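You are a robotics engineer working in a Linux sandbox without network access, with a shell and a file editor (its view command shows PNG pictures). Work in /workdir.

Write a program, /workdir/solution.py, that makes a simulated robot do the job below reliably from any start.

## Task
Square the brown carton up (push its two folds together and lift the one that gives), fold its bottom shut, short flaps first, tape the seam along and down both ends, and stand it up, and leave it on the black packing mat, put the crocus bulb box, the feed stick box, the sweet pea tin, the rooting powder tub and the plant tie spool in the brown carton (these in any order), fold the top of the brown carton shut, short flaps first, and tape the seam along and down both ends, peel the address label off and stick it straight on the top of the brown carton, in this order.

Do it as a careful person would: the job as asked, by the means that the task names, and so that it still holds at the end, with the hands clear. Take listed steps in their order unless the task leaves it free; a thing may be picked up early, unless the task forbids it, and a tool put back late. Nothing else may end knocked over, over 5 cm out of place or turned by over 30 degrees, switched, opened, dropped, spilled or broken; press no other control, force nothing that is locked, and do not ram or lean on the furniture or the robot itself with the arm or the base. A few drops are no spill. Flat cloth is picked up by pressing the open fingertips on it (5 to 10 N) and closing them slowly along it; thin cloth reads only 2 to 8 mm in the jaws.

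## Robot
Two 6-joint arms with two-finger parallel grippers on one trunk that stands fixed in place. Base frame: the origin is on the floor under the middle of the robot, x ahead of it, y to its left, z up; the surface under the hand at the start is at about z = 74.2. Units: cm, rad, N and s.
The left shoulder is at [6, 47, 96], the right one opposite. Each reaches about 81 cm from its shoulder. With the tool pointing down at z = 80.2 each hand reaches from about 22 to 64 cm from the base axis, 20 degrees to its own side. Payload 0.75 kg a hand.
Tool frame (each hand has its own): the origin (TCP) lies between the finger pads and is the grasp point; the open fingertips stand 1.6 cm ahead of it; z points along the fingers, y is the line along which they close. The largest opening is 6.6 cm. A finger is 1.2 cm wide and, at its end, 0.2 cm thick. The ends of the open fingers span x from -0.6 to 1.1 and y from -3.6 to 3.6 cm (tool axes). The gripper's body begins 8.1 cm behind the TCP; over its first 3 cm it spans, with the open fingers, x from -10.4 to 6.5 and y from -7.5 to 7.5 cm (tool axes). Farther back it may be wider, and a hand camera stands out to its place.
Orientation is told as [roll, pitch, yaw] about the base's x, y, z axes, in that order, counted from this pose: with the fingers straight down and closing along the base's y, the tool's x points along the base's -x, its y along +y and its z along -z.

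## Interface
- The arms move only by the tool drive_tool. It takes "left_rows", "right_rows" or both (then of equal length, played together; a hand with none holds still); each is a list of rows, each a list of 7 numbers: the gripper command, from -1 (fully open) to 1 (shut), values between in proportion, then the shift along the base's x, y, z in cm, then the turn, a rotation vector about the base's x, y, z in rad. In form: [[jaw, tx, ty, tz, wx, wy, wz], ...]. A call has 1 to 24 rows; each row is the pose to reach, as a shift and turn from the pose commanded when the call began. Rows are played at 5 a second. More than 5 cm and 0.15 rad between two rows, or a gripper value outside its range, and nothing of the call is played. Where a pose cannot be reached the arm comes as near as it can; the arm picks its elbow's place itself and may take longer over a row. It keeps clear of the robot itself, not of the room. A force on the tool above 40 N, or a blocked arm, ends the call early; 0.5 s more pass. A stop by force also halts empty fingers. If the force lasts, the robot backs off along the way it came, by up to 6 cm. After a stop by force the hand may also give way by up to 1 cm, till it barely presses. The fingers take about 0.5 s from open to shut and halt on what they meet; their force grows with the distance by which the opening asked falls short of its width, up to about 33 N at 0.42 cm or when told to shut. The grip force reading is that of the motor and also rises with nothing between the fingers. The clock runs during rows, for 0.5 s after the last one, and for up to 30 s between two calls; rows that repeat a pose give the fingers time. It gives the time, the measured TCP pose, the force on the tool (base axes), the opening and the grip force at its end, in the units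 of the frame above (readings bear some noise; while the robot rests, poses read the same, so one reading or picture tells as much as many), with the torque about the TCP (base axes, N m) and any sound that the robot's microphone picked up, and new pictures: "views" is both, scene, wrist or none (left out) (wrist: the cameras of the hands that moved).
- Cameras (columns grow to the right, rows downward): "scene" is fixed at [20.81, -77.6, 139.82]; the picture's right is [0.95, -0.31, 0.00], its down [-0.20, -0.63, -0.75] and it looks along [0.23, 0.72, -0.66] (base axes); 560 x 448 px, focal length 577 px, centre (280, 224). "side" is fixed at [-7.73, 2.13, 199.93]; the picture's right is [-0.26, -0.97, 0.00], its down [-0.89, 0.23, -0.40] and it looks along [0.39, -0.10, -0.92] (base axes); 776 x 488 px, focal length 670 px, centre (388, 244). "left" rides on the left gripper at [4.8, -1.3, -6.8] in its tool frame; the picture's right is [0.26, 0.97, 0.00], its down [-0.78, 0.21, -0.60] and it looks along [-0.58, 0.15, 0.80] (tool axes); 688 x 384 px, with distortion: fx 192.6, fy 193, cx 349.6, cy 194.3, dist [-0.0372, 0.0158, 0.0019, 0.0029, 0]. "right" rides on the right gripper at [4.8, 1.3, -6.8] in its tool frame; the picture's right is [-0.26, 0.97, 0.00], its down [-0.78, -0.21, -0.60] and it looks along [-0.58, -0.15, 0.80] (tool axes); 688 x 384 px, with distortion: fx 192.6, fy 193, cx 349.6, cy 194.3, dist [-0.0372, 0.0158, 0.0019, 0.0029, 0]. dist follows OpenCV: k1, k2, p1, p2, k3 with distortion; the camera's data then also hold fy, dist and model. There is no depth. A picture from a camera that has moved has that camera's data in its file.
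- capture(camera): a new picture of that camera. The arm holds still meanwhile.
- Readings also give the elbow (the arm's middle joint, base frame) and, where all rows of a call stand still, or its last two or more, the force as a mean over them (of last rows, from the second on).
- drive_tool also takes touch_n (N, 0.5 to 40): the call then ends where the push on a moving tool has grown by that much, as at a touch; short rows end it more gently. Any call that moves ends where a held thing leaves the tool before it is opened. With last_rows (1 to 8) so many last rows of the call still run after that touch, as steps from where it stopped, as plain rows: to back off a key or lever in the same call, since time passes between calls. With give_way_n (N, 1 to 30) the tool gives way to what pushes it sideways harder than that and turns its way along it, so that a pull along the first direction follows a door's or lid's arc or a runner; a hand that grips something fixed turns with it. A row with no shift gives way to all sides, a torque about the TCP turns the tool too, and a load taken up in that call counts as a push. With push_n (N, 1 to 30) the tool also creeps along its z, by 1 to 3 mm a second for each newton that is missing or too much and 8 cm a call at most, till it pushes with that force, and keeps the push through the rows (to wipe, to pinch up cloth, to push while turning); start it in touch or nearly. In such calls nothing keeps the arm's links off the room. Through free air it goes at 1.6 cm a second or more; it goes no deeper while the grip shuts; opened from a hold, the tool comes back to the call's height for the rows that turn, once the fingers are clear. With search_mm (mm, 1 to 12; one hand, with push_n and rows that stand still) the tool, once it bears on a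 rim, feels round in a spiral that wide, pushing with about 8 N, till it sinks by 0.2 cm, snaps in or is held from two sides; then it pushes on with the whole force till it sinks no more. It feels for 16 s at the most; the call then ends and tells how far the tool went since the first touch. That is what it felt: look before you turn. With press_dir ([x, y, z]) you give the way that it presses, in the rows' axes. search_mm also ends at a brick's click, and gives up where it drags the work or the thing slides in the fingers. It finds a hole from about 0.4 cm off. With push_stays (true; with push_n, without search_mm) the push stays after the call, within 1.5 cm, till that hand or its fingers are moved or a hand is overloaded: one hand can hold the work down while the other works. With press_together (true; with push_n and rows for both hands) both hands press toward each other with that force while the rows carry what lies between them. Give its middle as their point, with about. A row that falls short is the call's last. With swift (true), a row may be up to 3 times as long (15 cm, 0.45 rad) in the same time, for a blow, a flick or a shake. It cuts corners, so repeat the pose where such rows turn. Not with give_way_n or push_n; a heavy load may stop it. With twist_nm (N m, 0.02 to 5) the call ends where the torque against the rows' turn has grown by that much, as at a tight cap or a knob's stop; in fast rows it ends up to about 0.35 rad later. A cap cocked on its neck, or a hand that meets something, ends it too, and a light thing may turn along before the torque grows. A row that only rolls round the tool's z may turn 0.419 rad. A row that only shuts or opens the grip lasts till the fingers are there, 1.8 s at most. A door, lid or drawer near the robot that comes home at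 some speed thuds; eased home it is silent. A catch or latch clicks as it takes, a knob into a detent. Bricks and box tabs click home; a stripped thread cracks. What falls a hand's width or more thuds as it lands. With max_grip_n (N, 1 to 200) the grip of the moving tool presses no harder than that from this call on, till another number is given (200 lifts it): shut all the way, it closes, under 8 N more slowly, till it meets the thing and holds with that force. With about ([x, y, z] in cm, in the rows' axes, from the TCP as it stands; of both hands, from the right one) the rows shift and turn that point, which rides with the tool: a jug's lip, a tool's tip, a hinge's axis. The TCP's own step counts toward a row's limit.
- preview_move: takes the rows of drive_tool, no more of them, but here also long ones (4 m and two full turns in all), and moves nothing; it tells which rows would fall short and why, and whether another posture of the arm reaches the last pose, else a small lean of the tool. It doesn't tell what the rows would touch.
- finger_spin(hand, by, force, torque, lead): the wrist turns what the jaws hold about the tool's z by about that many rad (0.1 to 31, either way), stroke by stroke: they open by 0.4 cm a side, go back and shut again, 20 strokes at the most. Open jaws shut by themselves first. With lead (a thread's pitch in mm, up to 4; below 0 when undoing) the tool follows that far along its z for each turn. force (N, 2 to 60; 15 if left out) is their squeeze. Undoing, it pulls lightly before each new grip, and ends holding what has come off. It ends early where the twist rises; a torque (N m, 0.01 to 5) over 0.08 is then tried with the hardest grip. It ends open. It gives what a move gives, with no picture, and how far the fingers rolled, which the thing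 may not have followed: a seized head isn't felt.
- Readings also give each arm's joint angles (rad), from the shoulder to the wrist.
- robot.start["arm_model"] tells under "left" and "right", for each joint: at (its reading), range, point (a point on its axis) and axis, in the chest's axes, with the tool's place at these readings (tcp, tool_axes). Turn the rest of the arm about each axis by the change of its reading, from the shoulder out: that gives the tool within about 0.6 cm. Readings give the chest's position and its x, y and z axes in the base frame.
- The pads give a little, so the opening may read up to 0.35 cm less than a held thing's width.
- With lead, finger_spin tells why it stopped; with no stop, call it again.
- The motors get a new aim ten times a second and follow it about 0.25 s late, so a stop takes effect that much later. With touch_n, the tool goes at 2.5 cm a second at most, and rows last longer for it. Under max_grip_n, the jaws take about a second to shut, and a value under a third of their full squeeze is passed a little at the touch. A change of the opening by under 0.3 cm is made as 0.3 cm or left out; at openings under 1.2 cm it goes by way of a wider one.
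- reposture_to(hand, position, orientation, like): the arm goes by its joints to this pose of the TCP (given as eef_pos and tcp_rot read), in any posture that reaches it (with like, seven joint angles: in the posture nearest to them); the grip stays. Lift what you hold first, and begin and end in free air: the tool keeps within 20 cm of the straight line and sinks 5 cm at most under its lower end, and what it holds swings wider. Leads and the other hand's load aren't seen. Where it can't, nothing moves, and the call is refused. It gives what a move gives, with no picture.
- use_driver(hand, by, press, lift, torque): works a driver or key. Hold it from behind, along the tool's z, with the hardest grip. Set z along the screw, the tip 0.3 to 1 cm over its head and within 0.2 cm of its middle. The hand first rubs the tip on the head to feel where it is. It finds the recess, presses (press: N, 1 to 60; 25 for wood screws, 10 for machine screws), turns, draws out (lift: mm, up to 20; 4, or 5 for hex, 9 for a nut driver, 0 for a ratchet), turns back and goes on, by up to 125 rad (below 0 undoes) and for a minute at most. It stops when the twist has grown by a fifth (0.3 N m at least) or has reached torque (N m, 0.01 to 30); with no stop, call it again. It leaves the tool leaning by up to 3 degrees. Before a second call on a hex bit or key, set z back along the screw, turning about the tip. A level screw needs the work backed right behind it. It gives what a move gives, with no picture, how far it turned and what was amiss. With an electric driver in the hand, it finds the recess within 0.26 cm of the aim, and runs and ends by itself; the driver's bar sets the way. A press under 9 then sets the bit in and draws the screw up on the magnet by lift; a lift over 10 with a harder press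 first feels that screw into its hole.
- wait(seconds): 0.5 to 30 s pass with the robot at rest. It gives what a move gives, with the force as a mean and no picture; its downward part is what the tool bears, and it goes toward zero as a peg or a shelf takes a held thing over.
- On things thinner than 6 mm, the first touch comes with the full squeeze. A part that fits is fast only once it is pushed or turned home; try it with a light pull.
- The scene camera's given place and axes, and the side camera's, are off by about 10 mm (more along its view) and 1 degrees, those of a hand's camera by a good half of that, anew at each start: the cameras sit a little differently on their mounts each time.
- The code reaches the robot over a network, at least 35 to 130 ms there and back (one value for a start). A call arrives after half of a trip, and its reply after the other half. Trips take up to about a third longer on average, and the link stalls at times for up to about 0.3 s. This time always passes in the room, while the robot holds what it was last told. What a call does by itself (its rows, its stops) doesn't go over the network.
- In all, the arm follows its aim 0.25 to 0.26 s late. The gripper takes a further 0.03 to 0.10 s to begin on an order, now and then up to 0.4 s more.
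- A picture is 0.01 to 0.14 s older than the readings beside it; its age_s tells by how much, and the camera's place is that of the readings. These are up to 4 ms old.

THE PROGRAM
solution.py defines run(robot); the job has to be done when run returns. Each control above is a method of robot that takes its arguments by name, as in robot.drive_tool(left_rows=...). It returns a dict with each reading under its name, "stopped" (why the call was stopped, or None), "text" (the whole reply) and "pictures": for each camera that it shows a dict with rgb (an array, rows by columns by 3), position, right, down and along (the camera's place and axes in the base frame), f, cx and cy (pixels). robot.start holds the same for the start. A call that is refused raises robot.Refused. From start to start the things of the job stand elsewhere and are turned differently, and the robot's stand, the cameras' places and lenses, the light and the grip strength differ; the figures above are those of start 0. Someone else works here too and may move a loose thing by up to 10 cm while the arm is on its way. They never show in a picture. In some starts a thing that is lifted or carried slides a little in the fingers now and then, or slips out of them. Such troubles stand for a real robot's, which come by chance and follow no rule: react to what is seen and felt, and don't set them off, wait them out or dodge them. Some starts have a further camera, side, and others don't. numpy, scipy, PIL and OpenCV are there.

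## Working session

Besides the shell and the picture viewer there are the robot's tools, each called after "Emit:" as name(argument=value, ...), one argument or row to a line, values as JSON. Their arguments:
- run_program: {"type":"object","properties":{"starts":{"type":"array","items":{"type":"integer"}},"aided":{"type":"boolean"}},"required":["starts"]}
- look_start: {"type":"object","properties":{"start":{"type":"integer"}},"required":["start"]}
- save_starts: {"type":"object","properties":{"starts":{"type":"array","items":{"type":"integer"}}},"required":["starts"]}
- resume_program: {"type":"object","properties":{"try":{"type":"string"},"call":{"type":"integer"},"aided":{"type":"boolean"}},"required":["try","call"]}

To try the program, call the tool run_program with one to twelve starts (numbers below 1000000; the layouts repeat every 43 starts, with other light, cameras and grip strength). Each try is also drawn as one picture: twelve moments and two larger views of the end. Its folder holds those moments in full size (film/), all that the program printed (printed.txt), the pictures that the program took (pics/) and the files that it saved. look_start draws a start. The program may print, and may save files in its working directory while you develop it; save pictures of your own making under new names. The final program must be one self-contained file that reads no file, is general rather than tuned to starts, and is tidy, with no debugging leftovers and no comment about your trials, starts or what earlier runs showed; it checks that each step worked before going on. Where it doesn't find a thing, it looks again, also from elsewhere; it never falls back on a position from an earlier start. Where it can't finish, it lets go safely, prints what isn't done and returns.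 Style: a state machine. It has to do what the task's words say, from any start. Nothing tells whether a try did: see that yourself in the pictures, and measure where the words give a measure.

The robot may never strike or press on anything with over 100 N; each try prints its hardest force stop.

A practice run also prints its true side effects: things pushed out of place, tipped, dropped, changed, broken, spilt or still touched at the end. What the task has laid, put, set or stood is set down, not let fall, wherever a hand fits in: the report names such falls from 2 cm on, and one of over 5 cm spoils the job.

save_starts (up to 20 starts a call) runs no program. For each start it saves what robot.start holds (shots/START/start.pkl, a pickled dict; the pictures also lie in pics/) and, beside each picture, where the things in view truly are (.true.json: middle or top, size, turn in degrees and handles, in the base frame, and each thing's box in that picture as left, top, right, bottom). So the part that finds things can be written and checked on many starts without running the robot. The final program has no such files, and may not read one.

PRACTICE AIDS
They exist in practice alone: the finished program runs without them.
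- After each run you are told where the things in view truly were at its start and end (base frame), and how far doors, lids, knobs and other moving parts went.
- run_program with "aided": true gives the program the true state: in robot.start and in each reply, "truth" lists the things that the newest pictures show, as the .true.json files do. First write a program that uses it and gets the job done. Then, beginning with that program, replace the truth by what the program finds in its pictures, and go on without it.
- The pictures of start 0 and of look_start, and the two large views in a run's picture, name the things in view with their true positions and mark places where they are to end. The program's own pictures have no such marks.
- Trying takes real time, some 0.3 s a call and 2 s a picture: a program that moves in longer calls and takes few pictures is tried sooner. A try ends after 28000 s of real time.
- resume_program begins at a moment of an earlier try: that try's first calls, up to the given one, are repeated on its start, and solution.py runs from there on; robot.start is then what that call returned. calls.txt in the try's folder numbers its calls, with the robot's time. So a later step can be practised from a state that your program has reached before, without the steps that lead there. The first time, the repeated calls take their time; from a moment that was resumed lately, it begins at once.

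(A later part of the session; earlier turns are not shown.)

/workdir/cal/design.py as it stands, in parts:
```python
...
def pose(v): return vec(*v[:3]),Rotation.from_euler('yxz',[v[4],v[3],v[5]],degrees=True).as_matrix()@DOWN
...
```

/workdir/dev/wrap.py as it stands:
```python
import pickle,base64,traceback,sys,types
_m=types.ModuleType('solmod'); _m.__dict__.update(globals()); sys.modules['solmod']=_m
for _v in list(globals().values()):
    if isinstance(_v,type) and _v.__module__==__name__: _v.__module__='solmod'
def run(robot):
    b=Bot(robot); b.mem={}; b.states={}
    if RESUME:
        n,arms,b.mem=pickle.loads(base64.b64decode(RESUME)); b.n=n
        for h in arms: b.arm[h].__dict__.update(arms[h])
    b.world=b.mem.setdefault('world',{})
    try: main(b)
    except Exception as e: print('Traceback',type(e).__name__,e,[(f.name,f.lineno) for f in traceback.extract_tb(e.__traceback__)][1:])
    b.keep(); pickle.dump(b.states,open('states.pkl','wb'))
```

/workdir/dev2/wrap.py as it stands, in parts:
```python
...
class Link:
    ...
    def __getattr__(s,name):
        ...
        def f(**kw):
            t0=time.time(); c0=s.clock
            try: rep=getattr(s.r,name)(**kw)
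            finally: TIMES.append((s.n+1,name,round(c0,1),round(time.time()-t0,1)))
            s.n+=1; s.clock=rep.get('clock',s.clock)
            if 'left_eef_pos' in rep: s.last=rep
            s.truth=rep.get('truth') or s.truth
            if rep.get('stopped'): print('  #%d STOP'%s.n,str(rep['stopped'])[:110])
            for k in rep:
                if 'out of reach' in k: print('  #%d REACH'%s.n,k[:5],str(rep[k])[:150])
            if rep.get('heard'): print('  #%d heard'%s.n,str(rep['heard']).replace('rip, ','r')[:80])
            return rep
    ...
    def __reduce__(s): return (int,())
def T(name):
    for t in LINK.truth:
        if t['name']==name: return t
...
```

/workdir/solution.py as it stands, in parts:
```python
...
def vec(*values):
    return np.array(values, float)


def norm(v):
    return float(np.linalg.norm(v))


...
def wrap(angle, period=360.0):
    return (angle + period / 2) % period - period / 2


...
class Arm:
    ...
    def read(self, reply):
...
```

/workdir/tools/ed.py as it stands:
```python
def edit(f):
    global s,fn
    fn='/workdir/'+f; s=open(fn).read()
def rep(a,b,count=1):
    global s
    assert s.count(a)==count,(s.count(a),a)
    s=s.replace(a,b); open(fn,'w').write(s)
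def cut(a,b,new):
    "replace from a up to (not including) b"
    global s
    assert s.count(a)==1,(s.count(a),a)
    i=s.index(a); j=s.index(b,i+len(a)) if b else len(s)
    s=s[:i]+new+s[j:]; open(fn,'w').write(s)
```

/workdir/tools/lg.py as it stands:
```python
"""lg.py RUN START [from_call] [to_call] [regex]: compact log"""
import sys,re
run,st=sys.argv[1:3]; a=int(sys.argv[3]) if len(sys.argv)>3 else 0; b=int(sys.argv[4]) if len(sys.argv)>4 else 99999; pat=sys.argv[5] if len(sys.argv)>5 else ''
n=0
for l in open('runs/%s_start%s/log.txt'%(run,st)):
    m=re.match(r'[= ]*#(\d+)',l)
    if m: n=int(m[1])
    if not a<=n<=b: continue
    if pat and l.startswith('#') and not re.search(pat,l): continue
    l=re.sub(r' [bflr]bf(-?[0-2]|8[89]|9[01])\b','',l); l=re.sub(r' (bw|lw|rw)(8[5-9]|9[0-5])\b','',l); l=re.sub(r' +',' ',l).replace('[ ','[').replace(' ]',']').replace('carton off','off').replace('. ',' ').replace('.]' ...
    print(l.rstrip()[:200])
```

Emit:
resume_program(
  try="105_start76",
  call=44,
  aided=true,
)

```text
start 76: the program ran to its end; ended at 149 s after 48 calls; force stops 0; side effects: none; picture: runs/139_start76/film.png
truly, at the start (base frame, cm): brown carton middle [32.4, -9.3, 74.4], turned -87.0 degrees; black packing mat top [38.5, -7.0, 74.2], turned 90.0 degrees; crocus bulb box middle [30.1, 32.7, 76.0], turned -86.0 degrees; brown carton inside top [28.0, -9.5, 82.0], turned -87.0 degrees; feed stick box middle [38.9, 23.7, 75.2], turned -78.0 degrees; sweet pea tin middle [48.6, 21.8, 75.1], turned -119.0 degrees; rooting powder tub middle [58.0, 9.4, 76.0], turned 161.0 degrees; plant tie spool middle [54.8, -5.5, 76.2], turned 98.0 degrees; address label middle [58.1, -17.0, 81.5], turned -96.0 degrees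; brown carton left wall middle [32.3, -5.8, 75.0], turned to 2.0 degrees (shut 90.0, open 0.0); brown carton back wall middle [33.1, -24.3, 75.3], turned to 178.0 degrees (shut 90.0, open 0.0); brown carton left bottom flap middle [23.8, -6.2, 75.0], turned to 0.0 degrees (shut 90.0, open 0.0); brown carton front bottom flap middle [23.6, -9.8, 74.4], turned to 0.0 degrees (shut 90.0, open 0.0); brown carton left top flap middle [40.8, -5.4, 75.0], turned to 0.0 degrees (shut 90.0, open 0.0); brown carton front top flap middle [41.3, -8.9, 74.4], turned to 0.0 degrees (shut 90.0, open 0.0); brown carton back bottom flap middle [24.3, -24.7, 75.3], turned to 0.0 degrees (shut 90.0, open 0.0)
truly, at the end (base frame, cm): brown carton middle [38.5, -10.6, 74.4], turned -88.0 degrees; black packing mat top [38.5, -7.0, 74.2], turned 90.0 degrees; crocus bulb box middle [30.1, 32.7, 76.0], turned -86.0 degrees; brown carton inside top [34.0, -10.7, 82.0], turned -88.0 degrees; feed stick box middle [38.9, 23.7, 75.2], turned -78.0 degrees; sweet pea tin middle [48.6, 21.8, 75.1], turned -119.0 degrees; rooting powder tub middle [58.0, 9.4, 76.0], turned 161.0 degrees; plant tie spool middle [53.4, 30.4, 76.0], turned 168.0 degrees; address label middle [58.1, -17.0, 81.5], turned -96.0 degrees; brown carton right wall middle [38.8, -21.8, 82.1], turned to 89.3 degrees (shut 90.0, open 0.0); brown carton back wall middle [38.5, -10.7, 89.7], turned to 90.7 degrees (shut 90.0, open 0.0); brown carton right bottom flap middle [30.3, -22.1, 82.0], turned to -0.0 degrees (shut 90.0, open 0.0); brown carton back bottom flap middle [29.6, -11.0, 89.7], turned to 0.0 degrees (shut 90.0, open 0.0); brown carton left wall middle [38.2, 0.5, 82.1], turned to 89.3 degrees (shut 90.0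, open 0.0); brown carton left bottom flap middle [29.7, 0.3, 82.1], turned to 0.0 degrees (shut 90.0, open 0.0); brown carton right top flap middle [47.3, -21.6, 82.0], turned to -0.0 degrees (shut 90.0, open 0.0)
truly, parts that move: brown carton left wall turns from 90 (shut) to 0 (open) degrees: 2 at the start, 2 to 134.1 on the way, 89.3 at the end; brown carton back wall turns from 90 (shut) to 0 (open) degrees: 178 at the start, 45.9 to 178 on the way, 90.7 at the end; brown carton left bottom flap turns from 90 (shut) to 0 (open) degrees: 0 at the start, 0 to 0 on the way, 0 at the end; brown carton front bottom flap turns from 90 (shut) to 0 (open) degrees: 0 at the start, 0 to 0 on the way, 0 at the end; brown carton left top flap turns from 90 (shut) to 0 (open) degrees: 0 at the start, 0 to 0 on the way, 0 at the end; brown carton front top flap turns from 90 (shut) to 0 (open) degrees: 0 at the start, 0 to 0 on the way, 0 at the end; brown carton back bottom flap turns from 90 (shut) to 0 (open) degrees: 0 at the start, 0 to 0 on the way, 0 at the end; brown carton back top flap turns from 90 (shut) to 0 (open) degrees: 0 at the start, 0 to 0 on the way, 0 at the end
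10:10:14 end #92 t149 real 39
```

```bash
cd /workdir; for r in "137 0" "138 60" "139 76"; do python3 tools/lg.py $r 0 999 'flat|over|shoved|f4|f1[3-9]|f2|see|70' | cut -c1-130; done
```

```text
== #79 t128 r0 square_up
#83 see carton [38.5 -21.6 0.5] q1.8 moved 0.2 _[38.5 -14.5 74.4] y-90 t0 bw178 lw2 rw2
#96 flat 37.25 l[0.6 0.1 0.5] F[6 -3 2] w5.3 r[-0.1 0 -0.1] F[6 -2 -3] w6.6 _[36.9 -15.5 74.4] y-90 t0 bw178 ltf0 lw2 rtf0 rw2
#106 over -0.01 l[0.6 0.2 0.5] F[4 -5 0] w5.2 r[-0.7 -0.1 -0.3] F[-1 0 -4] w6.6 _[36.8 -15.5 74.4] y-90 t0 bw178 ltf0 lw2 rtf0 rw2
#107 shoved l[0.5 0.2 0.4] F[-6 9 5] w5.3 r[0 0 0] F[-1 0 -4] w6.6 _[36.8 -16.3 74.4] y-90 t0 bw178 ltf0 lw2 rtf0 rw2
#108 f4 37.25 l[0.4 0.1 0.4] F[-6 16 6] w5.3 r[0.1 0 0] F[1 -4 -3] w6.6 _[36.8 -16.4 74.4] y-90 t0 bw178 ltf0 lw2 rtf0 rw2
#111 f13 37.18 l[0.5 -0.1 0.4] F[1 12 0] w5.3 r[0.4 0 0.2] F[-2 -13 0] w6.6 _[37 -16.5 75.6] y-89 t6 bw172 ltf0 lw7 rtf0 rw7
#112 f16 36.53 l[0.3 -0.3 0.4] F[-5 22 0] w5.3 r[0.3 0.4 0.4] F[-3 -14 1] w6.6 _[36.9 -16.8 74.4] y-89 t0 bw155 ltf0 lw24 rtf0 rw2
#113 70 l[0.3 0.4 -0.1] F[-7 12 2] w5.3 r[0.1 0 0.1] F[0 -3 -3] w6.6 _[37 -20.4 74.7] y-90 t2 bw108 ltf0 lw71 rw71
#122 see carton [37 -21.1 0.5 90.8] q1.6 moved 1.0 _[36.8 -21.3 74.4] y-90 t0 rtf0
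end #122 t191 real 31
== #44 t76 r0 square_up
#48 see carton [43.5 -22.1 -0.4] q1.8 moved 0.2 _[43.5 -14.5 74.4] y-90 t0 bw178 lw2 rw2
#60 flat 37.26 l[1 0.2 0.4] F[9 -6 0] w5.3 r[0.4 0.1 0.2] F[7 -3 0] w6.6 _[41.3 -14.6 74.4] y-91 t0 btf0 bw178 ltf0 lw2 rtf0 rw2
#69 over -0.03 l[0.6 0.2 0.4] F[6 -5 -1] w5.3 r[0 -0.1 -0.2] F[4 0 -5] w6.6 _[41.1 -14.6 74.4] y-91 t0 bw178 ltf0 lw2 rtf0 rw2
#70 shoved l[0.2 0.2 0.4] F[-6 10 4] w5.3 r[0 0 0] F[4 1 -4] w6.6 _[41.1 -15.3 74.4] y-90 t0 bw178 lw2 rtf0 rw2
#71 f4 37.23 l[0.2 0.1 0.3] F[-6 14 4] w5.3 r[0 0 0] F[6 -3 -4] w6.6 _[41.1 -15.4 74.4] y-90 t0 bw178 lw2 rtf0 rw2
#74 f13 37.18 l[0.3 -0.3 0.4] F[-5 20 1] w5.3 r[0.1 -0.2 0.3] F[0 -13 -2] w6.6 _[41.1 -15.7 75.9] y-90 t8 bw176 ltf0 lw4 rtf0 rw4
#75 f16 36.41 l[0 -0.5 0.4] F[-4 20 0] w5.3 r[0 0.4 0.4] F[-1 -13 0] w6.6 _[41 -16 74.4] y-90 t0 bw155 lw24 rtf0 rw24
#76 70 l[0.3 0.2 0.1] F[-9 15 1] w5.3 r[0.1 -0.3 0.1] F[0 -4 -4] w6.6 _[41.1 -20.1 74.8] y-90 t2 btf0 bw108 ltf0 lw71 rw71
#85 see carton [40.7 -21.2 0.2 90.8] q1.5 moved 1.0 _[40.7 -21.1 74.4] y-89 t0 btf0 rtf0
end #85 t133 real 34
== #44 t82 r0 square_up
#48 see carton [33.3 -17.1 3.2] q1.5 moved 0.1 _[32.4 -9.3 74.4] y-87 t0 bw178 ltf0 lw2 rw2
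#62 flat 37.05 l[0.1 -0.4 0.5] F[5 -2 -1] w5.3 r[0.1 -0.3 0.1] F[-6 -8 0] w6.6 _[38.1 0.4 74.4] y-89 t0 bw177 ltf0 lw2 rw2
#75 over -0.04 l[0.1 -0.1 0.5] F[1 -2 0] w5.3 r[-0.5 -0.4 -0.5] F[0 0 -6] w6.6 _[38.1 0.5 74.4] y-89 t0 bw178 ltf0 lw2 rw2
#76 shoved l[0.4 0.3 0.3] F[-5 8 5] w5.3 r[0 0 0] F[0 1 -4] w6.6 _[38.2 -0.1 74.4] y-89 t0 bw178 ltf0 lw2 rw2
#77 f4 37.19 l[0.3 0 0.3] F[-1 7 3] w5.3 r[0.1 0.1 0.1] F[2 -3 -4] w6.6 _[38.2 -0.4 74.4] y-89 t0 bw178 ltf0 lw2 rw2
#80 f13 37.13 l[0.4 -0.1 0.3] F[-5 18 1] w5.3 r[0.3 0.1 0.2] F[0 -14 -2] w6.6 _[38.2 -0.4 76] y-89 t8 bw178 ltf0 lw2 rw2
#81 f16 37.13 l[0.4 -0.1 0.3] F[-4 18 0] w5.3 r[0.3 0.2 0.2] F[2 -14 -2] w6.6 _[38.3 -0.4 75.7] y-89 t7 bw174 ltf0 lw5 rw5
#82 f19 36.45 l[0.4 -0.3 0.4] F[-6 24 1] w5.3 r[0.1 0.7 0.3] F[-4 -18 0] w6.6 _[38.2 -0.7 74.4] y-89 t0 bw156 ltf0 lw24 rw24
#83 70 l[0.2 0.5 -0] F[-4 9 2] w5.3 r[0.2 0 0.1] F[-1 -2 -3] w6.6 _[38.5 -9.4 74.8] y-89 t2 bw109 ltf0 lw70 rw70
#92 see carton [39.2 -10.6 1.2 89.6] q1.6 moved 0.8 _[38.5 -10.6 74.4] y-88 t0 rtf0
end #92 t149 real 39
```

```bash
cd /workdir && python3 tools/lg.py 105 13 640 720 | cut -c1-170; echo; python3 tools/lg.py 105 8 0 200 | cut -c1-170 | head -60
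```

```text
#642 left r [-0.3 0 -0.4] w6.52 rel[-0.4 0.5 -19.7] z76.9 yaw140 tilt0 sn[-0.8 -3.1]
== #642 t878 r628 pack
#645 see sweet pea tin [34.3 40.8 72.2] q1.5 moved 0.1 ([34.2, 40.8, 75.1], 73.0, 0)
#649 astride (0, 0, 0) l [-0.1 0.1 0.1] w6.52 rel[0.1 0 0.2] z75.1 yaw73 tilt0 sn[-38.6 34.6]
#651 lifted l [0.3 -0.2 -0.1] w4.89 rel[-0.1 0.1 0.3] z80.0 yaw73 tilt0 sn[-38.2 34.7]
#656 set l [0 0 0.2] w4.89 rel[0.2 0.5 0.2] z75.3 yaw-114 tilt0 sn[-21.8 13]
#659 left l [0 0 0] w6.59 rel[0.2 0.5 -4.5] z75.3 yaw-114 tilt0 sn[-21.8 13]
== #659 t907 r641 pack
#663 see carton [38.9 -11.1 -41.5 0.9 6.7 3.4 -38.9 -46.3] q1.6 moved 0.4 off [-0.2 0.3 0.5]_[33.9 -16.5 79.4] y139 t90 btf-39 ftf-37 ltf0 rtf0
#666 see sweet pea tin [32.1 14 64.5] q1.9 moved 1.1 ([31.9, 13.5, 75.3], -114.0, 0)
#670 astride (0, -20, 0) r [-0.1 0.2 0.2] w6.52 rel[-0.1 -0.7 0.3] z75.3 yaw-114 tilt0 sn[-21.5 13.8]
#672 lifted r [-0.2 -0.2 -1.2] w4.89 rel[-0.1 -0.6 0.2] z78.8 yaw-114 tilt2 sn[-21.4 13.5]
#678 set r [0.2 0.3 1.1] w4.89 rel[-0.3 0.4 0.5] z80.3 yaw140 tilt11 sn[-0.5 4.2]
#681 left r [-0.1 0.2 -0.7] w6.59 rel[0.3 0.5 -16.1] z79.1 yaw140 tilt18 sn[-0.3 4.3]
== #681 t944 r663 pack
#684 see rooting powder tub [61.6 25.4 0] q1.8 moved 0.1 ([61.8, 25.8, 76.0], -72.0, 0)
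#689 astride (330, -10, 0) l [-0.1 -0.2 -0.2] w6.59 rel[0.3 0.6 0.2] z76.0 yaw-72 tilt0 sn[-7.3 42.8]
#691 lifted l [-0.1 -0.2 -0.4] w4.07 rel[0.2 0.4 0.2] z80.8 yaw-72 tilt1 sn[-7.2 42.6]
#695 set l [0 0 0.1] w4.07 rel[0.3 0.1 0.1] z76.3 yaw-97 tilt0 sn[-21.2 13.5]
#698 left l [0.1 -0.2 0.3] w6.58 rel[0.1 0.3 -5.1] z76.2 yaw-97 tilt0 sn[-21.2 13.5]
== #698 t968 r679 pack
#702 see carton [41.6 -10.1 -12.5 1.8 8.6 1.3 -53.6 -3.8] q1.5 moved 2.9 off [-0.1 0.2 0.5]_[40 -17.4 79.4] y168 t90 btf-53 ftf-37 ltf0 rtf0
#705 see rooting powder tub [32.1 13.5 65] q1.7 moved 0.7 ([31.9, 13.1, 76.2], -97.0, 0)
#709 astride (0, -20, 0) r [0.2 0.1 0.2] w6.59 rel[-0.4 -0.5 -0] z76.2 yaw-97 tilt0 sn[-14.5 20.6]
#711 lifted r [-0.3 -0.9 -2.6] w4.06 rel[-0.1 -0.6 -0] z78.4 yaw-97 tilt2 sn[-14.5 19.5]
#716 set r [0.1 0.1 0.5] w4.06 rel[-0.2 0.2 0.2] z82.0 yaw-174 tilt5 sn[-0.2 -2.4]
#719 left r [-0.1 0.1 -0.3] w6.57 rel[0 -0.4 -16] z80.7 yaw-173 tilt3 sn[0 -3.1]
== #719 t998 r698 pack

== #0 t0 r0 survey
== #27 t26 r211 make_room
#30 see crocus bulb box [33.6 24.3 44.2] q2.3 moved 0.1 ([33.1, 24.5, 76.0], 45.0, 0)
#32 astride (0, 0, 0) l [-0.2 0.1 -0] w6.61 rel[-0.3 0.1 0] z76.0 yaw45 tilt0
#34 lifted l [0.1 0.1 0] w5.32 rel[-0.4 0.2 0.1] z81.1 yaw45 tilt0
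#39 set l [0 -0.1 0] w5.32 rel[-0.5 0.4 0.1] z76.2 yaw-31 tilt0
#42 left l [0.1 -0.1 0] w6.50 rel[-0.6 0.5 -5] z76.0 yaw-30 tilt0
== #42 t77 r227 make_room
#45 see sweet pea tin [62.1 7.7 90.4] q1.8 moved 0.3 ([62.1, 8.4, 75.1], -88.0, 0)
#49 astride (180, -20, 18) l [0 -0.2 0.1] w6.54 rel[0 0.9 -0.3] z75.1 yaw-88 tilt0
make_room: the sweet pea tin is not in the hand
#56 see sweet pea tin [65.9 6.9 87.6] q2.0 moved 3.8 ([65.6, 7.7, 75.1], -92.0, 0)
make_room: the sweet pea tin has moved
#63 see rooting powder tub [61.3 17.9 0] q1.8 moved 0.2 ([61.2, 18.4, 76.0], -54.0, 0)
#67 astride (330, -10, 0) l [0 0 0.1] w6.61 rel[-0.2 0.6 -0.1] z76.0 yaw-54 tilt0
#69 lifted l [0 -0.1 -0.2] w4.22 rel[-0.3 0.5 -0.1] z80.7 yaw-53 tilt1
#74 set l [0 -0.2 0.1] w4.22 rel[-0.3 0.4 -0.2] z76.0 yaw-44 tilt0
#77 left l [0.1 -0.2 0.1] w6.61 rel[-0.5 0.4 -5.1] z76.0 yaw-44 tilt0
== #77 t119 r244 make_room
make_room: no hand gets at the sweet pea tin
make_room: no hand gets at the sweet pea tin
make_room: no hand gets at the sweet pea tin
make_room: no hand gets at the sweet pea tin
make_room: no hand gets at the sweet pea tin
make_room: no hand gets at the sweet pea tin
Traceback Failed it did not work in 6 tries [('step', 2010)]
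end #101 t141 real 253
```

```bash
cd /workdir && cat tools/pic.py | head -30; sed -n 660,705p runs/105_start13/calls.txt | cut -c1-120 | awk 'NR%1==0' | head -50
```

```text
"""pic.py RUN START cam x y z halfsize_cm px cols call...: crops round a point of pictures taken at calls -> tmp/a.png"""
import sys,glob,cv2,numpy as np,json,re
run,st,cam=sys.argv[1:4]; P=np.array(list(map(float,sys.argv[4:7]))); H=float(sys.argv[7]); px=int(sys.argv[8]); cols=int(sys.argv[9]); calls=list(map(int,sys.argv[10:]))
d='runs/%s_start%s/'%(run,st)
C=[l.split() for l in open(d+'calls.txt') if re.match(r'\d',l)]
caps=[int(c[0]) for c in C if c[3]=='capture']
fs=sorted((int(f.split('/')[-1].split('_')[0]),f) for f in glob.glob(d+'pics/*.png')); fs=[f for k,f in fs if k>0]
m=dict(zip(caps[::-1],fs[::-1])); ims=[]; ks=[]
for c in calls:
    k=min((k for k in m if cam=='any' or cam in m[k].split('/')[-1]),key=lambda k:abs(k-c)); ks.append(k)
    j=json.load(open(m[k][:-3]+'json')); im=cv2.imread(m[k])
    v=P-j['position']; z=v@j['along']; u=int(j['cx']+j['f']*(v@j['right'])/z); w=int(j['cy']+j['f']*(v@j['down'])/z); h=int(j['f']*H/z)
    im=cv2.copyMakeBorder(im,400,400,400,400,0)
    ims.append(cv2.resize(im[w+400-h:w+400+h,u+400-h:u+400+h],(px,px),interpolation=cv2.INTER_CUBIC))
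while len(ims)%cols: ims.append(0*ims[0])
print(ks); cv2.imwrite('tmp/a.png',np.vstack([np.hstack(ims[i:i+cols]) for i in range(0,len(ims),cols)]))
660 911.3 s drive_tool
661 911.4 s capture
662 911.4 s capture
663 911.5 s capture
664 915.1 s drive_tool
665 921.5 s drive_tool
666 921.6 s capture
667 922.8 s drive_tool
668 923.5 s drive_tool
669 924.3 s drive_tool
670 925.5 s drive_tool
671 927.2 s drive_tool
672 928.6 s drive_tool
673 934.7 s drive_tool
674 935.8 s drive_tool
675 937.6 s drive_tool
676 938.4 s drive_tool
677 939.1 s drive_tool
678 940.3 s drive_tool
679 941.4 s drive_tool
680 942.4 s drive_tool
681 943.9 s drive_tool
682 948.0 s drive_tool
683 951.4 s drive_tool
684 951.5 s capture
685 952.6 s drive_tool
686 953.3 s drive_tool
687 954.4 s drive_tool
688 955.6 s drive_tool
689 956.3 s drive_tool
690 957.5 s drive_tool
691 958.7 s drive_tool
692 961.8 s drive_tool
693 962.6 s drive_tool
694 963.4 s drive_tool
695 964.5 s drive_tool
696 965.5 s drive_tool
697 966.5 s drive_tool
698 967.7 s drive_tool
699 970.7 s drive_tool
700 970.8 s capture
701 970.9 s capture
702 970.9 s capture
703 974.5 s drive_tool
704 978.4 s drive_tool
705 978.4 s capture
```

```bash
cd /workdir && cat src/30_routes.py && cat src/60_things.py
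```

```text
# ---------------------------------------------------------------------------- routes

BODY_BALLS = np.array([[x, y, -9.8, 1.8] for x in (-2, 2) for y in (-5.9, -3, 0, 3, 5.9)]
                      + [[-5.3, 0, -11.5, 2.6], [-8, 1, -11, 2.6], [-8, -1, -11, 2.6], [4.6, 0, -8.6, 2.1],
                         [0, 0, -13, 3.2], [0, 0, -16.5, 3.2], [0, 0, -20, 3.6]])
CUBE = np.array([[x, y, z] for x in (-.5, .5) for y in (-.5, .5) for z in (-.5, .5)])
FINGER_BALLS = np.array([[0, .2, 1, .7], [-.1, .55, -.8, 1.1], [-.3, 1, -3.2, 1.7], [-.5, 1.4, -6.2, 2.2]])


class Solid:
    """A box or cylinder to keep clear of."""

    def __init__(self, centre, size, axes=np.eye(3), round=False):
        self.centre, self.half, self.axes, self.round = vec(*centre), vec(*size) / 2, axes, round

    def corners(self, spare=0.0):
        return self.centre + (2 * CUBE * (self.half + spare)) @ self.axes.T

    def distance(self, points):
        p = np.abs((points - self.centre) @ self.axes)
        d = p - self.half
        if self.round:
            d = np.stack([np.hypot(p[..., 0], p[..., 1]) - self.half[0], d[..., 2]], -1)
        return np.linalg.norm(np.maximum(d, 0), axis=-1) + np.minimum(d.max(-1), 0)


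class Solids(list):
    def distance(self, points):
        return np.min([solid.distance(points) for solid in self], 0)


def hand_balls(opening):
    """Balls (x, y, z, radius) that cover the hand, in tool axes."""
    finger = FINGER_BALLS + [0, opening / 2, 0, 0]
    return np.vstack([finger, finger * [1, -1, 1, 1], BODY_BALLS])


def arm_balls(linkage, q, hand):
    """Balls that cover the hand and the arm at joint angles q."""
    p, tool, _, (shoulder, _, elbow, wrist, _, _) = linkage.chain(q)
    shares = np.linspace(0, 1, 7)[1:, None]
    links = np.vstack([wrist + (elbow - wrist) * shares, elbow + (shoulder - elbow) * shares[:4]])
    return np.vstack([np.c_[p + hand[:, :3] @ tool.T, hand[:, 3]], np.c_[links, np.full(len(links), 3.6)]])


def ball_gap(a, b):
    """The least distance between the balls a, or each set of them, and the balls b."""
    return (np.linalg.norm(a[..., None, :3] - b[:, :3], axis=-1) - a[..., 3:] - b[:, 3]).min((-2, -1))


class Planner:
    """Finds a way for one arm between solids and past the other arm."""

    def __init__(self, linkage, hand, solids, other_arm):
        self.linkage, self.hand, self.solids, self.other_arm = linkage, hand, solids, other_arm
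        self.need = 0.0

    def clearance(self, way):
        """For each posture, its distance from each solid and, last, from the other arm."""
        balls = np.array([arm_balls(self.linkage, q, self.hand) for q in way])
        gaps = [(solid.distance(balls[..., :3]) - balls[..., 3]).min(1) for solid in self.solids]
        return np.array(gaps + [ball_gap(balls, self.other_arm) - 1.0]).T

    def is_clear(self, way):
        return way is not None and (self.clearance(way) > self.need).all()

    def straight(self, start, end):
        a, b, way = self.linkage.forward(start), self.linkage.forward(end), [start]
        count = int(max(norm(b[0] - a[0]) / 2, norm(rotvec_of(b[1] @ a[1].T)) / 0.08)) + 1
        for share in np.arange(1, count + 1) / count:
            q = self.linkage.inverse(*between(a, b, share), way[-1])
            if margin(q) < 0.04 or q[4] * np.sign(start[4]) < 0.2 or np.abs(q - way[-1]).max() > 0.25:
                return None
            way.append(q)
        return np.array(way) if np.abs(way[-1] - end).max() < 0.01 else None

    def leg(self, start, end):
        """A clear way that is straight for the hand or else for the joints, or None."""
        way = self.straight(start, end)
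        if self.is_clear(way):
            return way
        way = np.linspace(start, end, int(np.abs((end - start) * [1, 1, 1, .5, .6, .4]).max() / 0.05) + 2)
        return way if self.is_clear(way) else None

    def route(self, start, end, gap):
        """Postures from start to end; where no single leg does, two trees are grown toward each other."""
        self.need = np.minimum(gap, self.clearance([start, end]).min(0) - 0.15)
        way = self.leg(start, end)
        if way is not None:
            return way
        rng, trees, found = np.random.default_rng(0), [[start[None]], [end[None]]], []
        for attempt in range(800):
            tree, other = trees[attempt % 2], trees[1 - attempt % 2]
            stem = tree[rng.integers(len(tree))]
            share = rng.uniform(0, 0.6) * (rng.random() < 0.7)
            p, tool = self.linkage.forward(stem[-1] + share * (other[0][0] - stem[-1]))
            q = self.linkage.posture(p + (rng.normal(size=3) + 0.8 * Z) * rng.uniform(2, 9),
                                     rotation(rng.normal(size=3) * 0.15) @ tool, np.sign(start[4]))
            twig = self.leg(stem[-1], q) if q is not None and self.is_clear([q]) else None
            if twig is None:
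                continue
            tree.append(np.vstack([stem, twig[1:]]))
            for far in (other[0], min(other, key=lambda branch: norm(branch[-1] - q))):
                bridge = self.leg(q, far[-1])
                if bridge is not None:
                    way = np.vstack([tree[-1], bridge[1:], far[-2::-1]])
                    found.append(way[::-1] if attempt % 2 else way)
                    break
            if len(found) >= 4:
                break
        if not found:
            raise Unreachable('an arm finds no way')
        way = min(found, key=len)
        for _ in range(12):
            i, j = sorted(rng.integers(len(way), size=2))
            cut = self.leg(way[i], way[j]) if j > i + 3 else None
            if cut is not None and len(cut) <= j - i:
                way = np.vstack([way[:i], cut, way[j + 1:]])
        return way


def timed(linkage, way, speed):
    """Space the postures of a way one row apart, with a gentle start and end."""
    poses = [linkage.forward(q) for q in way]
    times = np.r_[0, np.cumsum([max(norm(b[0] - a[0]) / 4.0, norm(rotvec_of(b[1] @ a[1].T)) / 0.125,
                                    np.abs(change).max() / 0.16) / speed
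                                for a, b, change in zip(poses, poses[1:], np.diff(way, axis=0))])]
    pace = np.r_[0.5, np.ones(int(times[-1])), 0.6, 0.25]
    return [vec(*(np.interp(t, times, way[:, joint]) for joint in range(6)))
            for t in np.cumsum(pace) / pace.sum() * times[-1]]


# ---------------------------------------------------------------------------- the things

CARD = dict(card=1, tape=1, yellow=0)


class Thing:
    """A thing made of parts (palette, faces in its own axes), and the pose (x, y, yaw) it was last seen at."""

    slack = (8,)                        # degrees of doubt in its angles for each cm in its place

    def __init__(self, name, size, parts, period=180.0, middle=(0, 0), least=0.4):
        self.name, self.size, self.period, self.middle, self.least = name, vec(*size), period, vec(*middle, 0), least
        self.palettes, self.faces = zip(*parts)
        self.pose, self.base, self.least_area = None, TABLE_Z, 0.4 * size[0] * size[1]
        if not period:
            self.slack = (0,)

    @property
    def axes(self):
        return about(Z, self.pose[2])

    @property
    def place(self):
        return vec(*self.pose[:3], self.base)

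    @property
    def flat(self):
        return self.size[2] < 2

    @property
    def centre(self):
        return vec(*self.pose[:2], self.base + self.size[2] / 2) + self.axes @ self.middle

    def shapes(self, poses):
        return [posed(faces + self.base * Z, poses) for faces in self.faces]

    def solid(self):
        return Solid(self.centre, self.size, self.axes, round=not self.period)

    def refine(self, views, guess, spread, **options):
        """The pose near the guess that fits best, and how well: above 1 if it is the thing.

        On the carton only the last part counts, which has the thing's own colour.
        """
        pose, contrasts, areas = fit(views, self.palettes, self.shapes, guess, spread * vec(1, 1, *self.slack), **options)
        marks = contrasts / self.least
        return pose, min(marks[-1] if self.base > MAT_Z else marks.min(), areas.max() / self.least_area)

    def track(self, views, guess=None, spread=1.0, **options):
        """Look for the thing near a guess, by default where it was; True if it is seen there."""
        pose, quality = self.refine(views, self.pose if guess is None else guess, spread, **options)
        if quality > 1:
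            self.take(pose)
        return quality > 1

    def take(self, pose):
        self.pose = pose

    def find(self, views, box, taken=()):
        """Look for the thing anywhere in the box (x0, x1, y0, y1), except on the taken solids."""
        if self.faces[0] is None:
            guesses = [self.pose + np.pad(way, (0, len(self.pose) - 2)) for way in product((-7, 0, 7), repeat=2)]
            best = max((self.refine(views, guess, 2, rounds=8) for guess in guesses), key=lambda result: result[1])
            return self.track(views, best[0])
        heights = [self.base + faces[..., 2].max() for faces in self.faces]
        best = (None, 0.0)
        for place in likely_places(views, self.palettes, heights, min(self.size[:2]), box, taken, 3):
            for yaw in np.arange(0, self.period or 1, 60):
                trial = self.refine(views, (*(place - about(Z, yaw)[:2] @ self.middle), yaw), 2, rounds=8)
                best = max(best, trial, key=lambda result: result[1])
            if best[1] > 1.3:
                break
        return best[1] > 0.5 and self.track(views, (*best[0][:2], wrap(best[0][2], self.period or 1)), 0.6)


def printed_box(name, colour, size):
    faces = block((-size[0] / 2, size[0] / 2), (-size[1] / 2, size[1] / 2), (0, size[2]))
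    return Thing(name, size, [({colour: 1, 'pale': 1, 'dark': 0}, faces), ({colour: 1}, faces)], least=0.18)


def goods():
    """What goes into the carton, in the order of packing."""
    return [printed_box('feed stick box', 'yellow', (10, 4.5, 2.4)),
            printed_box('crocus bulb box', 'purple', (9, 5.5, 4)),
            printed_box('sweet pea tin', 'blue', (7.5, 5, 2.2)),
            Thing('rooting powder tub', (4.4, 4.4, 4), [(dict(red=1), drum(2.2, (3.2, 4)))], period=0),
            Thing('plant tie spool', (4.5, 4.5, 4), [(dict(card=1), drum(2.25, (3.7, 4))),
                                                     (dict(twine=1), drum(2.0, (0.3, 3.7)))], period=0, least=(0.25, 0.08))]


class TapeGun(Thing):
    """The gun as it lies on its side. Its origin is the roller and its handle points along -x."""

    HUB = vec(-10.3, 6.35, 0)

    def __init__(self):
        red = np.concatenate([block((-29.2, -16.3), (2.55, 4.55), (1.5, 4.45)), drum(3.6, (5.3, 5.5), 12) + self.HUB])
        super().__init__('tape gun', (31, 5.6, 5.6), [(dict(red=1), red)], period=360, middle=(-14, 2), least=0.5)
        self.least_area = 35

    def solid(self):
        hub = vec(*self.pose[:2], self.centre[2]) + self.axes @ self.HUB
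        return Solids([super().solid(), Solid(hub, (11.2, 11.2, 5.6), round=True)])


def packing_mat():
    mat = Thing('mat', (30, 44, 0.2), [(dict(dark=1, card=0.3), block((-15, 15), (-22, 22), (0, 0.2))[5:])], least=0.2)
    mat.slack = (0.5,)
    return mat


def address_label():
    faces = block((-5.7, 5.7), (-3.8, 3.8), (0, 7.5))[5:]
    return Thing('label', (11.4, 7.6, 7.5), [(dict(pale=1, dark=-0.6), faces)])


def flat_carton():
    """Its x runs from the bottom flaps to the top flaps; its two folds lie at the ends of y."""
    faces = np.concatenate([block((-12.55, 12.55), (-18.2, 18.2), (0.2, 1.1)), block((-5, 5), (-18.6, 18.6), (0.2, 1.1))])
    return Thing('carton', (25, 37, 1.3), [(CARD, faces)], least=0.5)


class Tube(Thing):
    """The carton on its front wall. Its pose is that wall's, and the angle at which the end walls rise."""

    slack = (3, 6)

    def __init__(self, pose):
        super().__init__('carton', (25, 30, 16), [(CARD, None)], least=0.55)
        self.pose = pose

    def shapes(self, poses):
        rise = 15.35 * (np.outer(sin(poses[:, 3]), Z) - np.outer(cos(poses[:, 3]), Y))
        ring = np.stack([0 * rise + 11.2 * Y, 0 * rise - 11.2 * Y, rise - 11.2 * Y, rise + 11.2 * Y], 1) + (MAT_Z + 0.2) * Z
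        ahead = np.roll(ring, 1, 1)
        return [posed(np.stack([ring - 12.55 * X, ring + 12.55 * X, ahead + 12.55 * X, ahead - 12.55 * X], 2), poses)]

    @property
    def back_wall(self):
        return vec(*self.pose[:2], MAT_Z + 0.2) + self.axes @ (15.35 * vec(0, -cos(self.pose[3]), sin(self.pose[3])))

    def solid(self):
        return Solid(at_height((self.back_wall[:2] + self.pose[:2]) / 2, 82), (25, 23 + 15 * abs(cos(self.pose[3])), 16), self.axes)


HALF_LENGTH, HALF_WIDTH, FLAP = 11.35, 7.85, 7.5
UPRIGHT_RIM, UPTURNED_RIM = 84.6, 91.8


class Carton(Thing):
    """The carton as it stands. Its pose also has its skew and how far its four upper flaps lean in.

    Its own axes are e along the seam, n across it, and z; the flaps are those at +e, -e, +n and -n.
    """

    def __init__(self, rim, pose):
        super().__init__('carton', (2 * HALF_LENGTH, 2 * HALF_WIDTH, rim - TABLE_Z), [(CARD, None)], least=0.5)
        self.rim, self.pose, self.flaps_seen = rim, vec(*pose), None

    def take(self, pose):
        """Outlines tell the flaps' angles only roughly, so these are kept apart."""
        self.pose[:4], self.flaps_seen = pose[:4], pose[4:]

    @property
    def e(self):
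        return azimuth(self.pose[2])

    @property
    def n(self):
        return azimuth(self.pose[2] + 90)

    @property
    def flaps(self):
        return self.pose[4:]

    @property
    def slack(self):
        return (3, 3, *np.where(self.flaps == 90, 0, 10))

    def at(self, s=0.0, n=0.0, up=0.0):
        """A point told from the middle of the rim."""
        return vec(*self.pose[:2], self.rim + up) + s * self.e + n * self.n

    def shapes(self, poses):
        body = block((-HALF_LENGTH, HALF_LENGTH), (-HALF_WIDTH, HALF_WIDTH), (MAT_Z + 0.1, self.rim))
        faces = list(np.repeat(body[:4 if self.rim == UPTURNED_RIM else 5, None], len(poses), 1))
        for angle, out, far, half, up in zip(poses[:, 4:].T, (X, -X, Y, -Y), (11.25, 11.25, 7.75, 7.75),
                                             (7.15, 7.15, 10.65, 10.65), (0, 0, 0.35, 0.35)):
            ends = out * far + (self.rim + up) * Z + np.outer([1, -1, -1, 1], np.cross(Z, out)) * half
            faces.append(ends + (np.outer(cos(angle), Z) - np.outer(sin(angle), out))[:, None] * vec(0, 0, FLAP, FLAP)[:, None])
        faces = np.stack(faces, 1)
        faces[..., 0] += faces[..., 1] * sin(poses[:, 3, None, None])
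        return [posed(faces, poses)]

    def solid(self):
        flaps = [Solid(face.mean(0), (norm(face[1] - face[0]), 1.5, FLAP), frame(face[2] - face[1], face[1] - face[0]))
                 for face in self.shapes(self.pose[None])[0][0, -4:]]
        return Solids([super().solid()] + flaps)
```

```bash
cd /workdir && cat > tmp/e.py <<'EOF'
exec(open('tools/ed.py').read())
edit('dev2/wrap.py')
rep('''            if rep.get('stopped'): print''','''            watch(s)
            if rep.get('stopped'): print''')
rep('''def T(name):''','''MOVERS=('centre_flat_carton','press_folds','bend_over','stand_on_top','turn_over','swing_round','slide_over')
def watch(s):
    fs=[f.name for f in traceback.extract_stack()[2:-2]]; fs=[f for f in fs if hasattr(Job,f) or f in ('travel','settle','set_opening')]; fs=[f for f in fs if f!='step']
    held=JOB.in_hand[1].name if 'JOB' in globals() and JOB.in_hand else '?'
    for t in s.truth:
        n=t['name']
        if 'centre' not in t or 'carton ' in n: continue
        p=vec(*t['centre'],t.get('yaw',0),t.get('tilt',0)); q=s.known.get(n)
        if q is None: s.known[n]=p; continue
        d=p-q; d[3]=wrap(d[3])
        if norm(d[:3])>0.9 or abs(d[3])>6 or abs(d[4])>8:
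            s.known[n]=p
            inside=hasattr(JOB.carton,'rim') and n!='brown carton' and norm(p[:2]-JOB.carton.pose[:2])<9 and 'set_down' not in fs
            if held in n or inside or (n=='brown carton' and any(f in MOVERS for f in fs) and 'travel' not in fs) or ('label' in n and 'put_label_on' in fs): continue
            print('  #%d MOVED'%s.n,n,'by',d,'in','>'.join(fs[-3:]))
def T(name):''')
EOF
python3 tmp/e.py; ./mk -r 105_start13 659 STOP=pack QUIET=1; grep -n "STATE==STOP" solution.py
```

```text
105_start13 659; 2187:            if STATE=='done' or (STATE==STOP and len(states)>1): break
```

```bash
cd /workdir && sed -i "s/if STATE=='done' or (STATE==STOP and len(states)>1): break/if STATE=='done' or (STATE==STOP and len(states)>1) or len(states)>COUNT: break/" dev2/wrap.py && sed -i "s/opt=dict(STOP=None,/opt=dict(COUNT=999,STOP=None,/" mk && ./mk -r 105_start13 659 COUNT=3 QUIET=1
```

```text
105_start13 659; 
```

Emit:
resume_program(
  try="105_start13",
  call=659,
  aided=true,
)

```text
start 13: the program ran to its end; ended at 996 s after 61 calls; force stops 0; side effects: none; picture: runs/140_start13/film.png
truly, at the start (base frame, cm): brown carton middle [40.4, -4.4, 74.4], turned -74.0 degrees; black packing mat top [43.5, -2.0, 74.2], turned 90.0 degrees; crocus bulb box middle [31.6, 24.7, 76.1], turned -94.0 degrees; brown carton inside top [36.2, -5.6, 82.0], turned -74.0 degrees; feed stick box middle [51.0, 30.7, 75.2], turned -121.0 degrees; sweet pea tin middle [34.2, 40.8, 75.1], turned 73.0 degrees; rooting powder tub middle [61.8, 25.8, 76.0], turned -72.0 degrees; plant tie spool middle [62.0, 15.4, 76.0], turned -32.0 degrees; address label middle [69.8, -16.1, 81.5], turned -82.0 degrees; brown carton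 left bottom flap middle [31.3, -3.3, 75.0], turned to 0.0 degrees (shut 90.0, open 0.0); brown carton front bottom flap middle [31.9, -6.8, 74.4], turned to 0.0 degrees (shut 90.0, open 0.0); brown carton left wall middle [39.5, -1.0, 75.0], turned to 2.0 degrees (shut 90.0, open 0.0); brown carton back bottom flap middle [36.0, -21.2, 75.3], turned to 0.0 degrees (shut 90.0, open 0.0); brown carton back wall middle [44.5, -18.8, 75.3], turned to 178.0 degrees (shut 90.0, open 0.0); brown carton left top flap middle [47.7, 1.3, 75.0], turned to 0.0 degrees (shut 90.0, open 0.0); brown carton front top flap middle [49.0, -2.0, 74.4], turned to 0.0 degrees (shut 90.0, open 0.0)
truly, at the end (base frame, cm): brown carton middle [40.9, -20.0, 79.4], turned 166.0 degrees; black packing mat top [43.5, -2.0, 74.2], turned 90.0 degrees; crocus bulb box middle [40.8, -16.7, 76.8], turned 168.0 degrees; brown carton inside top [42.8, -12.5, 75.0], turned 166.0 degrees; feed stick box middle [43.4, -8.9, 76.1], turned -14.0 degrees; sweet pea tin middle [42.1, -10.3, 78.6], turned 148.0 degrees; rooting powder tub middle [40.1, -12.7, 81.2], turned -176.0 degrees; plant tie spool middle [62.0, 15.4, 76.0], turned -32.0 degrees; address label middle [69.8, -16.1, 81.5], turned -82.0 degrees; brown carton right top flap middle [32.2, -9.8, 87.9], turned to -0.0 degrees (shut 90.0, open 0.0); brown carton front top flap middle [40.3, -22.2, 87.5], turned to -37.3 degrees (shut 90.0, open 0.0); brown carton back top flap middle [45.9, -2.8, 87.4], turned to -41.3 degrees (shut 90.0, open 0.0); brown carton left top flap middle [53.9, -15.4, 87.9], turned to -0.5 degrees (shut 90.0, open 0.0); brown carton back wall middle [45.3, -5.2, 79.4], turned to 87.7 degrees (shut 90.0, open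 0.0); brown carton right wall middle [32.2, -9.8, 79.4], turned to 92.3 degrees (shut 90.0, open 0.0); brown carton left wall middle [53.9, -15.4, 79.4], turned to 92.3 degrees (shut 90.0, open 0.0)
truly, parts that move: brown carton left bottom flap turns from 90 (shut) to 0 (open) degrees: 0 at the start, 0 to 158.3 on the way, 90 at the end; brown carton front bottom flap turns from 90 (shut) to 0 (open) degrees: 0 at the start, 0 to 90.5 on the way, 90.2 at the end; brown carton left wall turns from 90 (shut) to 0 (open) degrees: 2 at the start, 2 to 135 on the way, 92.3 at the end; brown carton back bottom flap turns from 90 (shut) to 0 (open) degrees: 0 at the start, -2.3 to 90.6 on the way, 90 at the end; brown carton back wall turns from 90 (shut) to 0 (open) degrees: 178 at the start, 45 to 178 on the way, 87.7 at the end; brown carton left top flap turns from 90 (shut) to 0 (open) degrees: 0 at the start, -0.5 to 0.3 on the way, -0.5 at the end; brown carton front top flap turns from 90 (shut) to 0 (open) degrees: 0 at the start, -71.3 to 3.7 on the way, -37.3 at the end; brown carton back top flap turns from 90 (shut) to 0 (open) degrees: 0 at the start, -105.7 to 8 on the way, -41.3 at the end
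10:19:20 end #720 t996 real 58
```

```bash
cd /workdir && python3 tools/lg.py 140 13 | cut -c1-150
```

```text
== #659 t904 r0 pack
#663 see carton [38.8 -11.1 -41.4 1 6.5 3.9 -38 -46] q1.5 moved 0.5 off [-0.2 0.3 0.4]_[33.8 -16.5 79.4] y139 t90 btf-39 ftf-37 ltf0 rtf0
 #665 MOVED brown carton by [6.5 -0.8 0.1 30 0] in pick_up>hover_over>travel
#666 see sweet pea tin [32.1 14.1 65.1] q1.9 moved 1.2 ([32.0, 13.6, 75.3], -114.0, 0)
 #667 MOVED brown carton by [0.2 0.7 1.7 0 7] in pack>pick_up
 #668 MOVED brown carton by [-0.3 -1 -1.8 0 -7] in pack>pick_up>settle
#671 astride (0, -20, 0) r [0.5 0 0.2] w6.51 rel[-0.8 -0.4 0.3] z75.3 yaw-114 tilt0 sn[-21.6 13.9]
#673 lifted r [-0.8 -0.3 -1.4] w4.89 rel[-0.1 -0.6 0.4] z78.8 yaw-113 tilt2 sn[-21.8 13.2]
#678 set r [0.1 0.4 1.1] w4.89 rel[-0.3 0.4 0.5] z80.3 yaw140 tilt11 sn[-0.6 4.2]
 #680 MOVED crocus bulb box by [-0.4 -1.2 0 2 0] in pack>set_down
#681 left r [0.1 0.1 -0.5] w6.59 rel[-0.3 0.3 -16.2] z79.2 yaw142 tilt13 sn[-0.4 3.8]
== #681 t940 r24 pack
#684 see rooting powder tub [61.6 25.4 0] q1.8 moved 0.1 ([61.8, 25.8, 76.0], -72.0, 0)
#688 astride (330, -10, 0) l [0 -0.2 0.1] w6.59 rel[0.2 0.7 -0.1] z76.0 yaw-72 tilt0 sn[-7.2 42.9]
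#690 lifted l [0.1 0.2 -0.4] w4.19 rel[0 0.6 -0.1] z80.5 yaw-72 tilt0 sn[-7.4 43]
#695 set l [0 0 0.3] w4.19 rel[0.2 0.3 -0.2] z76.2 yaw-97 tilt0 sn[-21.4 13.6]
#698 left l [0.2 -0.1 0.2] w6.59 rel[-0.1 0.4 -5] z76.2 yaw-97 tilt0 sn[-21.4 13.6]
== #698 t965 r37 pack
#702 see carton [41.8 -10.2 -12.9 0.9 -2.8 1.4 -53.4 1.9] q1.5 moved 3.1 off [-0.1 0.4 0.9]_[40.2 -17.3 79.4] y168 t90 btf-52 ftf-37 ltf0 rtf0
#705 see rooting powder tub [32 13.7 65] q1.7 moved 0.7 ([31.8, 13.3, 76.2], -97.0, 0)
 #706 MOVED brown carton by [-0.5 1 0 -4 0] in pack>pick_up
#710 astride (0, -20, 0) r [0 0.2 0.3] w6.58 rel[-0.2 -0.6 -0.1] z76.2 yaw-97 tilt0 sn[-15 20.6]
#712 lifted r [0.1 -0.7 -1.9] w4.06 rel[-0.1 -0.6 -0] z79.1 yaw-97 tilt2 sn[-14.6 19.8]
 #713 MOVED brown carton by [1.2 -3.4 0 1 0] in pack>set_down>travel
 #713 MOVED crocus bulb box by [0.8 -2.6 0 -3 0] in pack>set_down>travel
 #713 MOVED feed stick box by [1.2 -2.8 0 -3 0] in pack>set_down>travel
 #713 MOVED sweet pea tin by [0.6 -3.2 0 0 -5] in pack>set_down>travel
#717 set r [0.4 0.3 1.2] w4.06 rel[-0.3 0.2 0.1] z82.6 yaw-174 tilt4 sn[0 -2.2]
 #718 MOVED sweet pea tin by [0 0.2 -0.6 8 -3] in pack>set_down>set_opening
#720 left r [0 0 -0.3] w6.57 rel[-1.1 0.2 -15.5] z81.2 yaw-176 tilt10 sn[-1.1 -2.9]
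end #720 t996 real 58
```

```bash
cd /workdir && ls runs/140_start13/pics runs/140_start13/film; python3 - <<'EOF'
import cv2,glob,numpy as np
fs=sorted(glob.glob('runs/140_start13/film/*.png')); print([cv2.imread(f).shape for f in fs][:2])
EOF
```

```text
runs/140_start13/film:
00_26s.png
01_88s.png
02_111s.png
03_156s.png
04_194s.png
05_271s.png
06_335s.png
07_461s.png
08_573s.png
09_793s.png
10_909s.png
11_996s.png

runs/140_start13/pics:
716_scene.json
716_scene.png
717_right.json
717_right.png
718_left.json
718_left.png
721_right.json
721_right.png
739_left.json
739_left.png
756_scene.json
756_scene.png
757_right.json
757_right.png
758_left.json
758_left.png
761_right.json
761_right.png
[(400, 640, 3), (400, 640, 3)]
```

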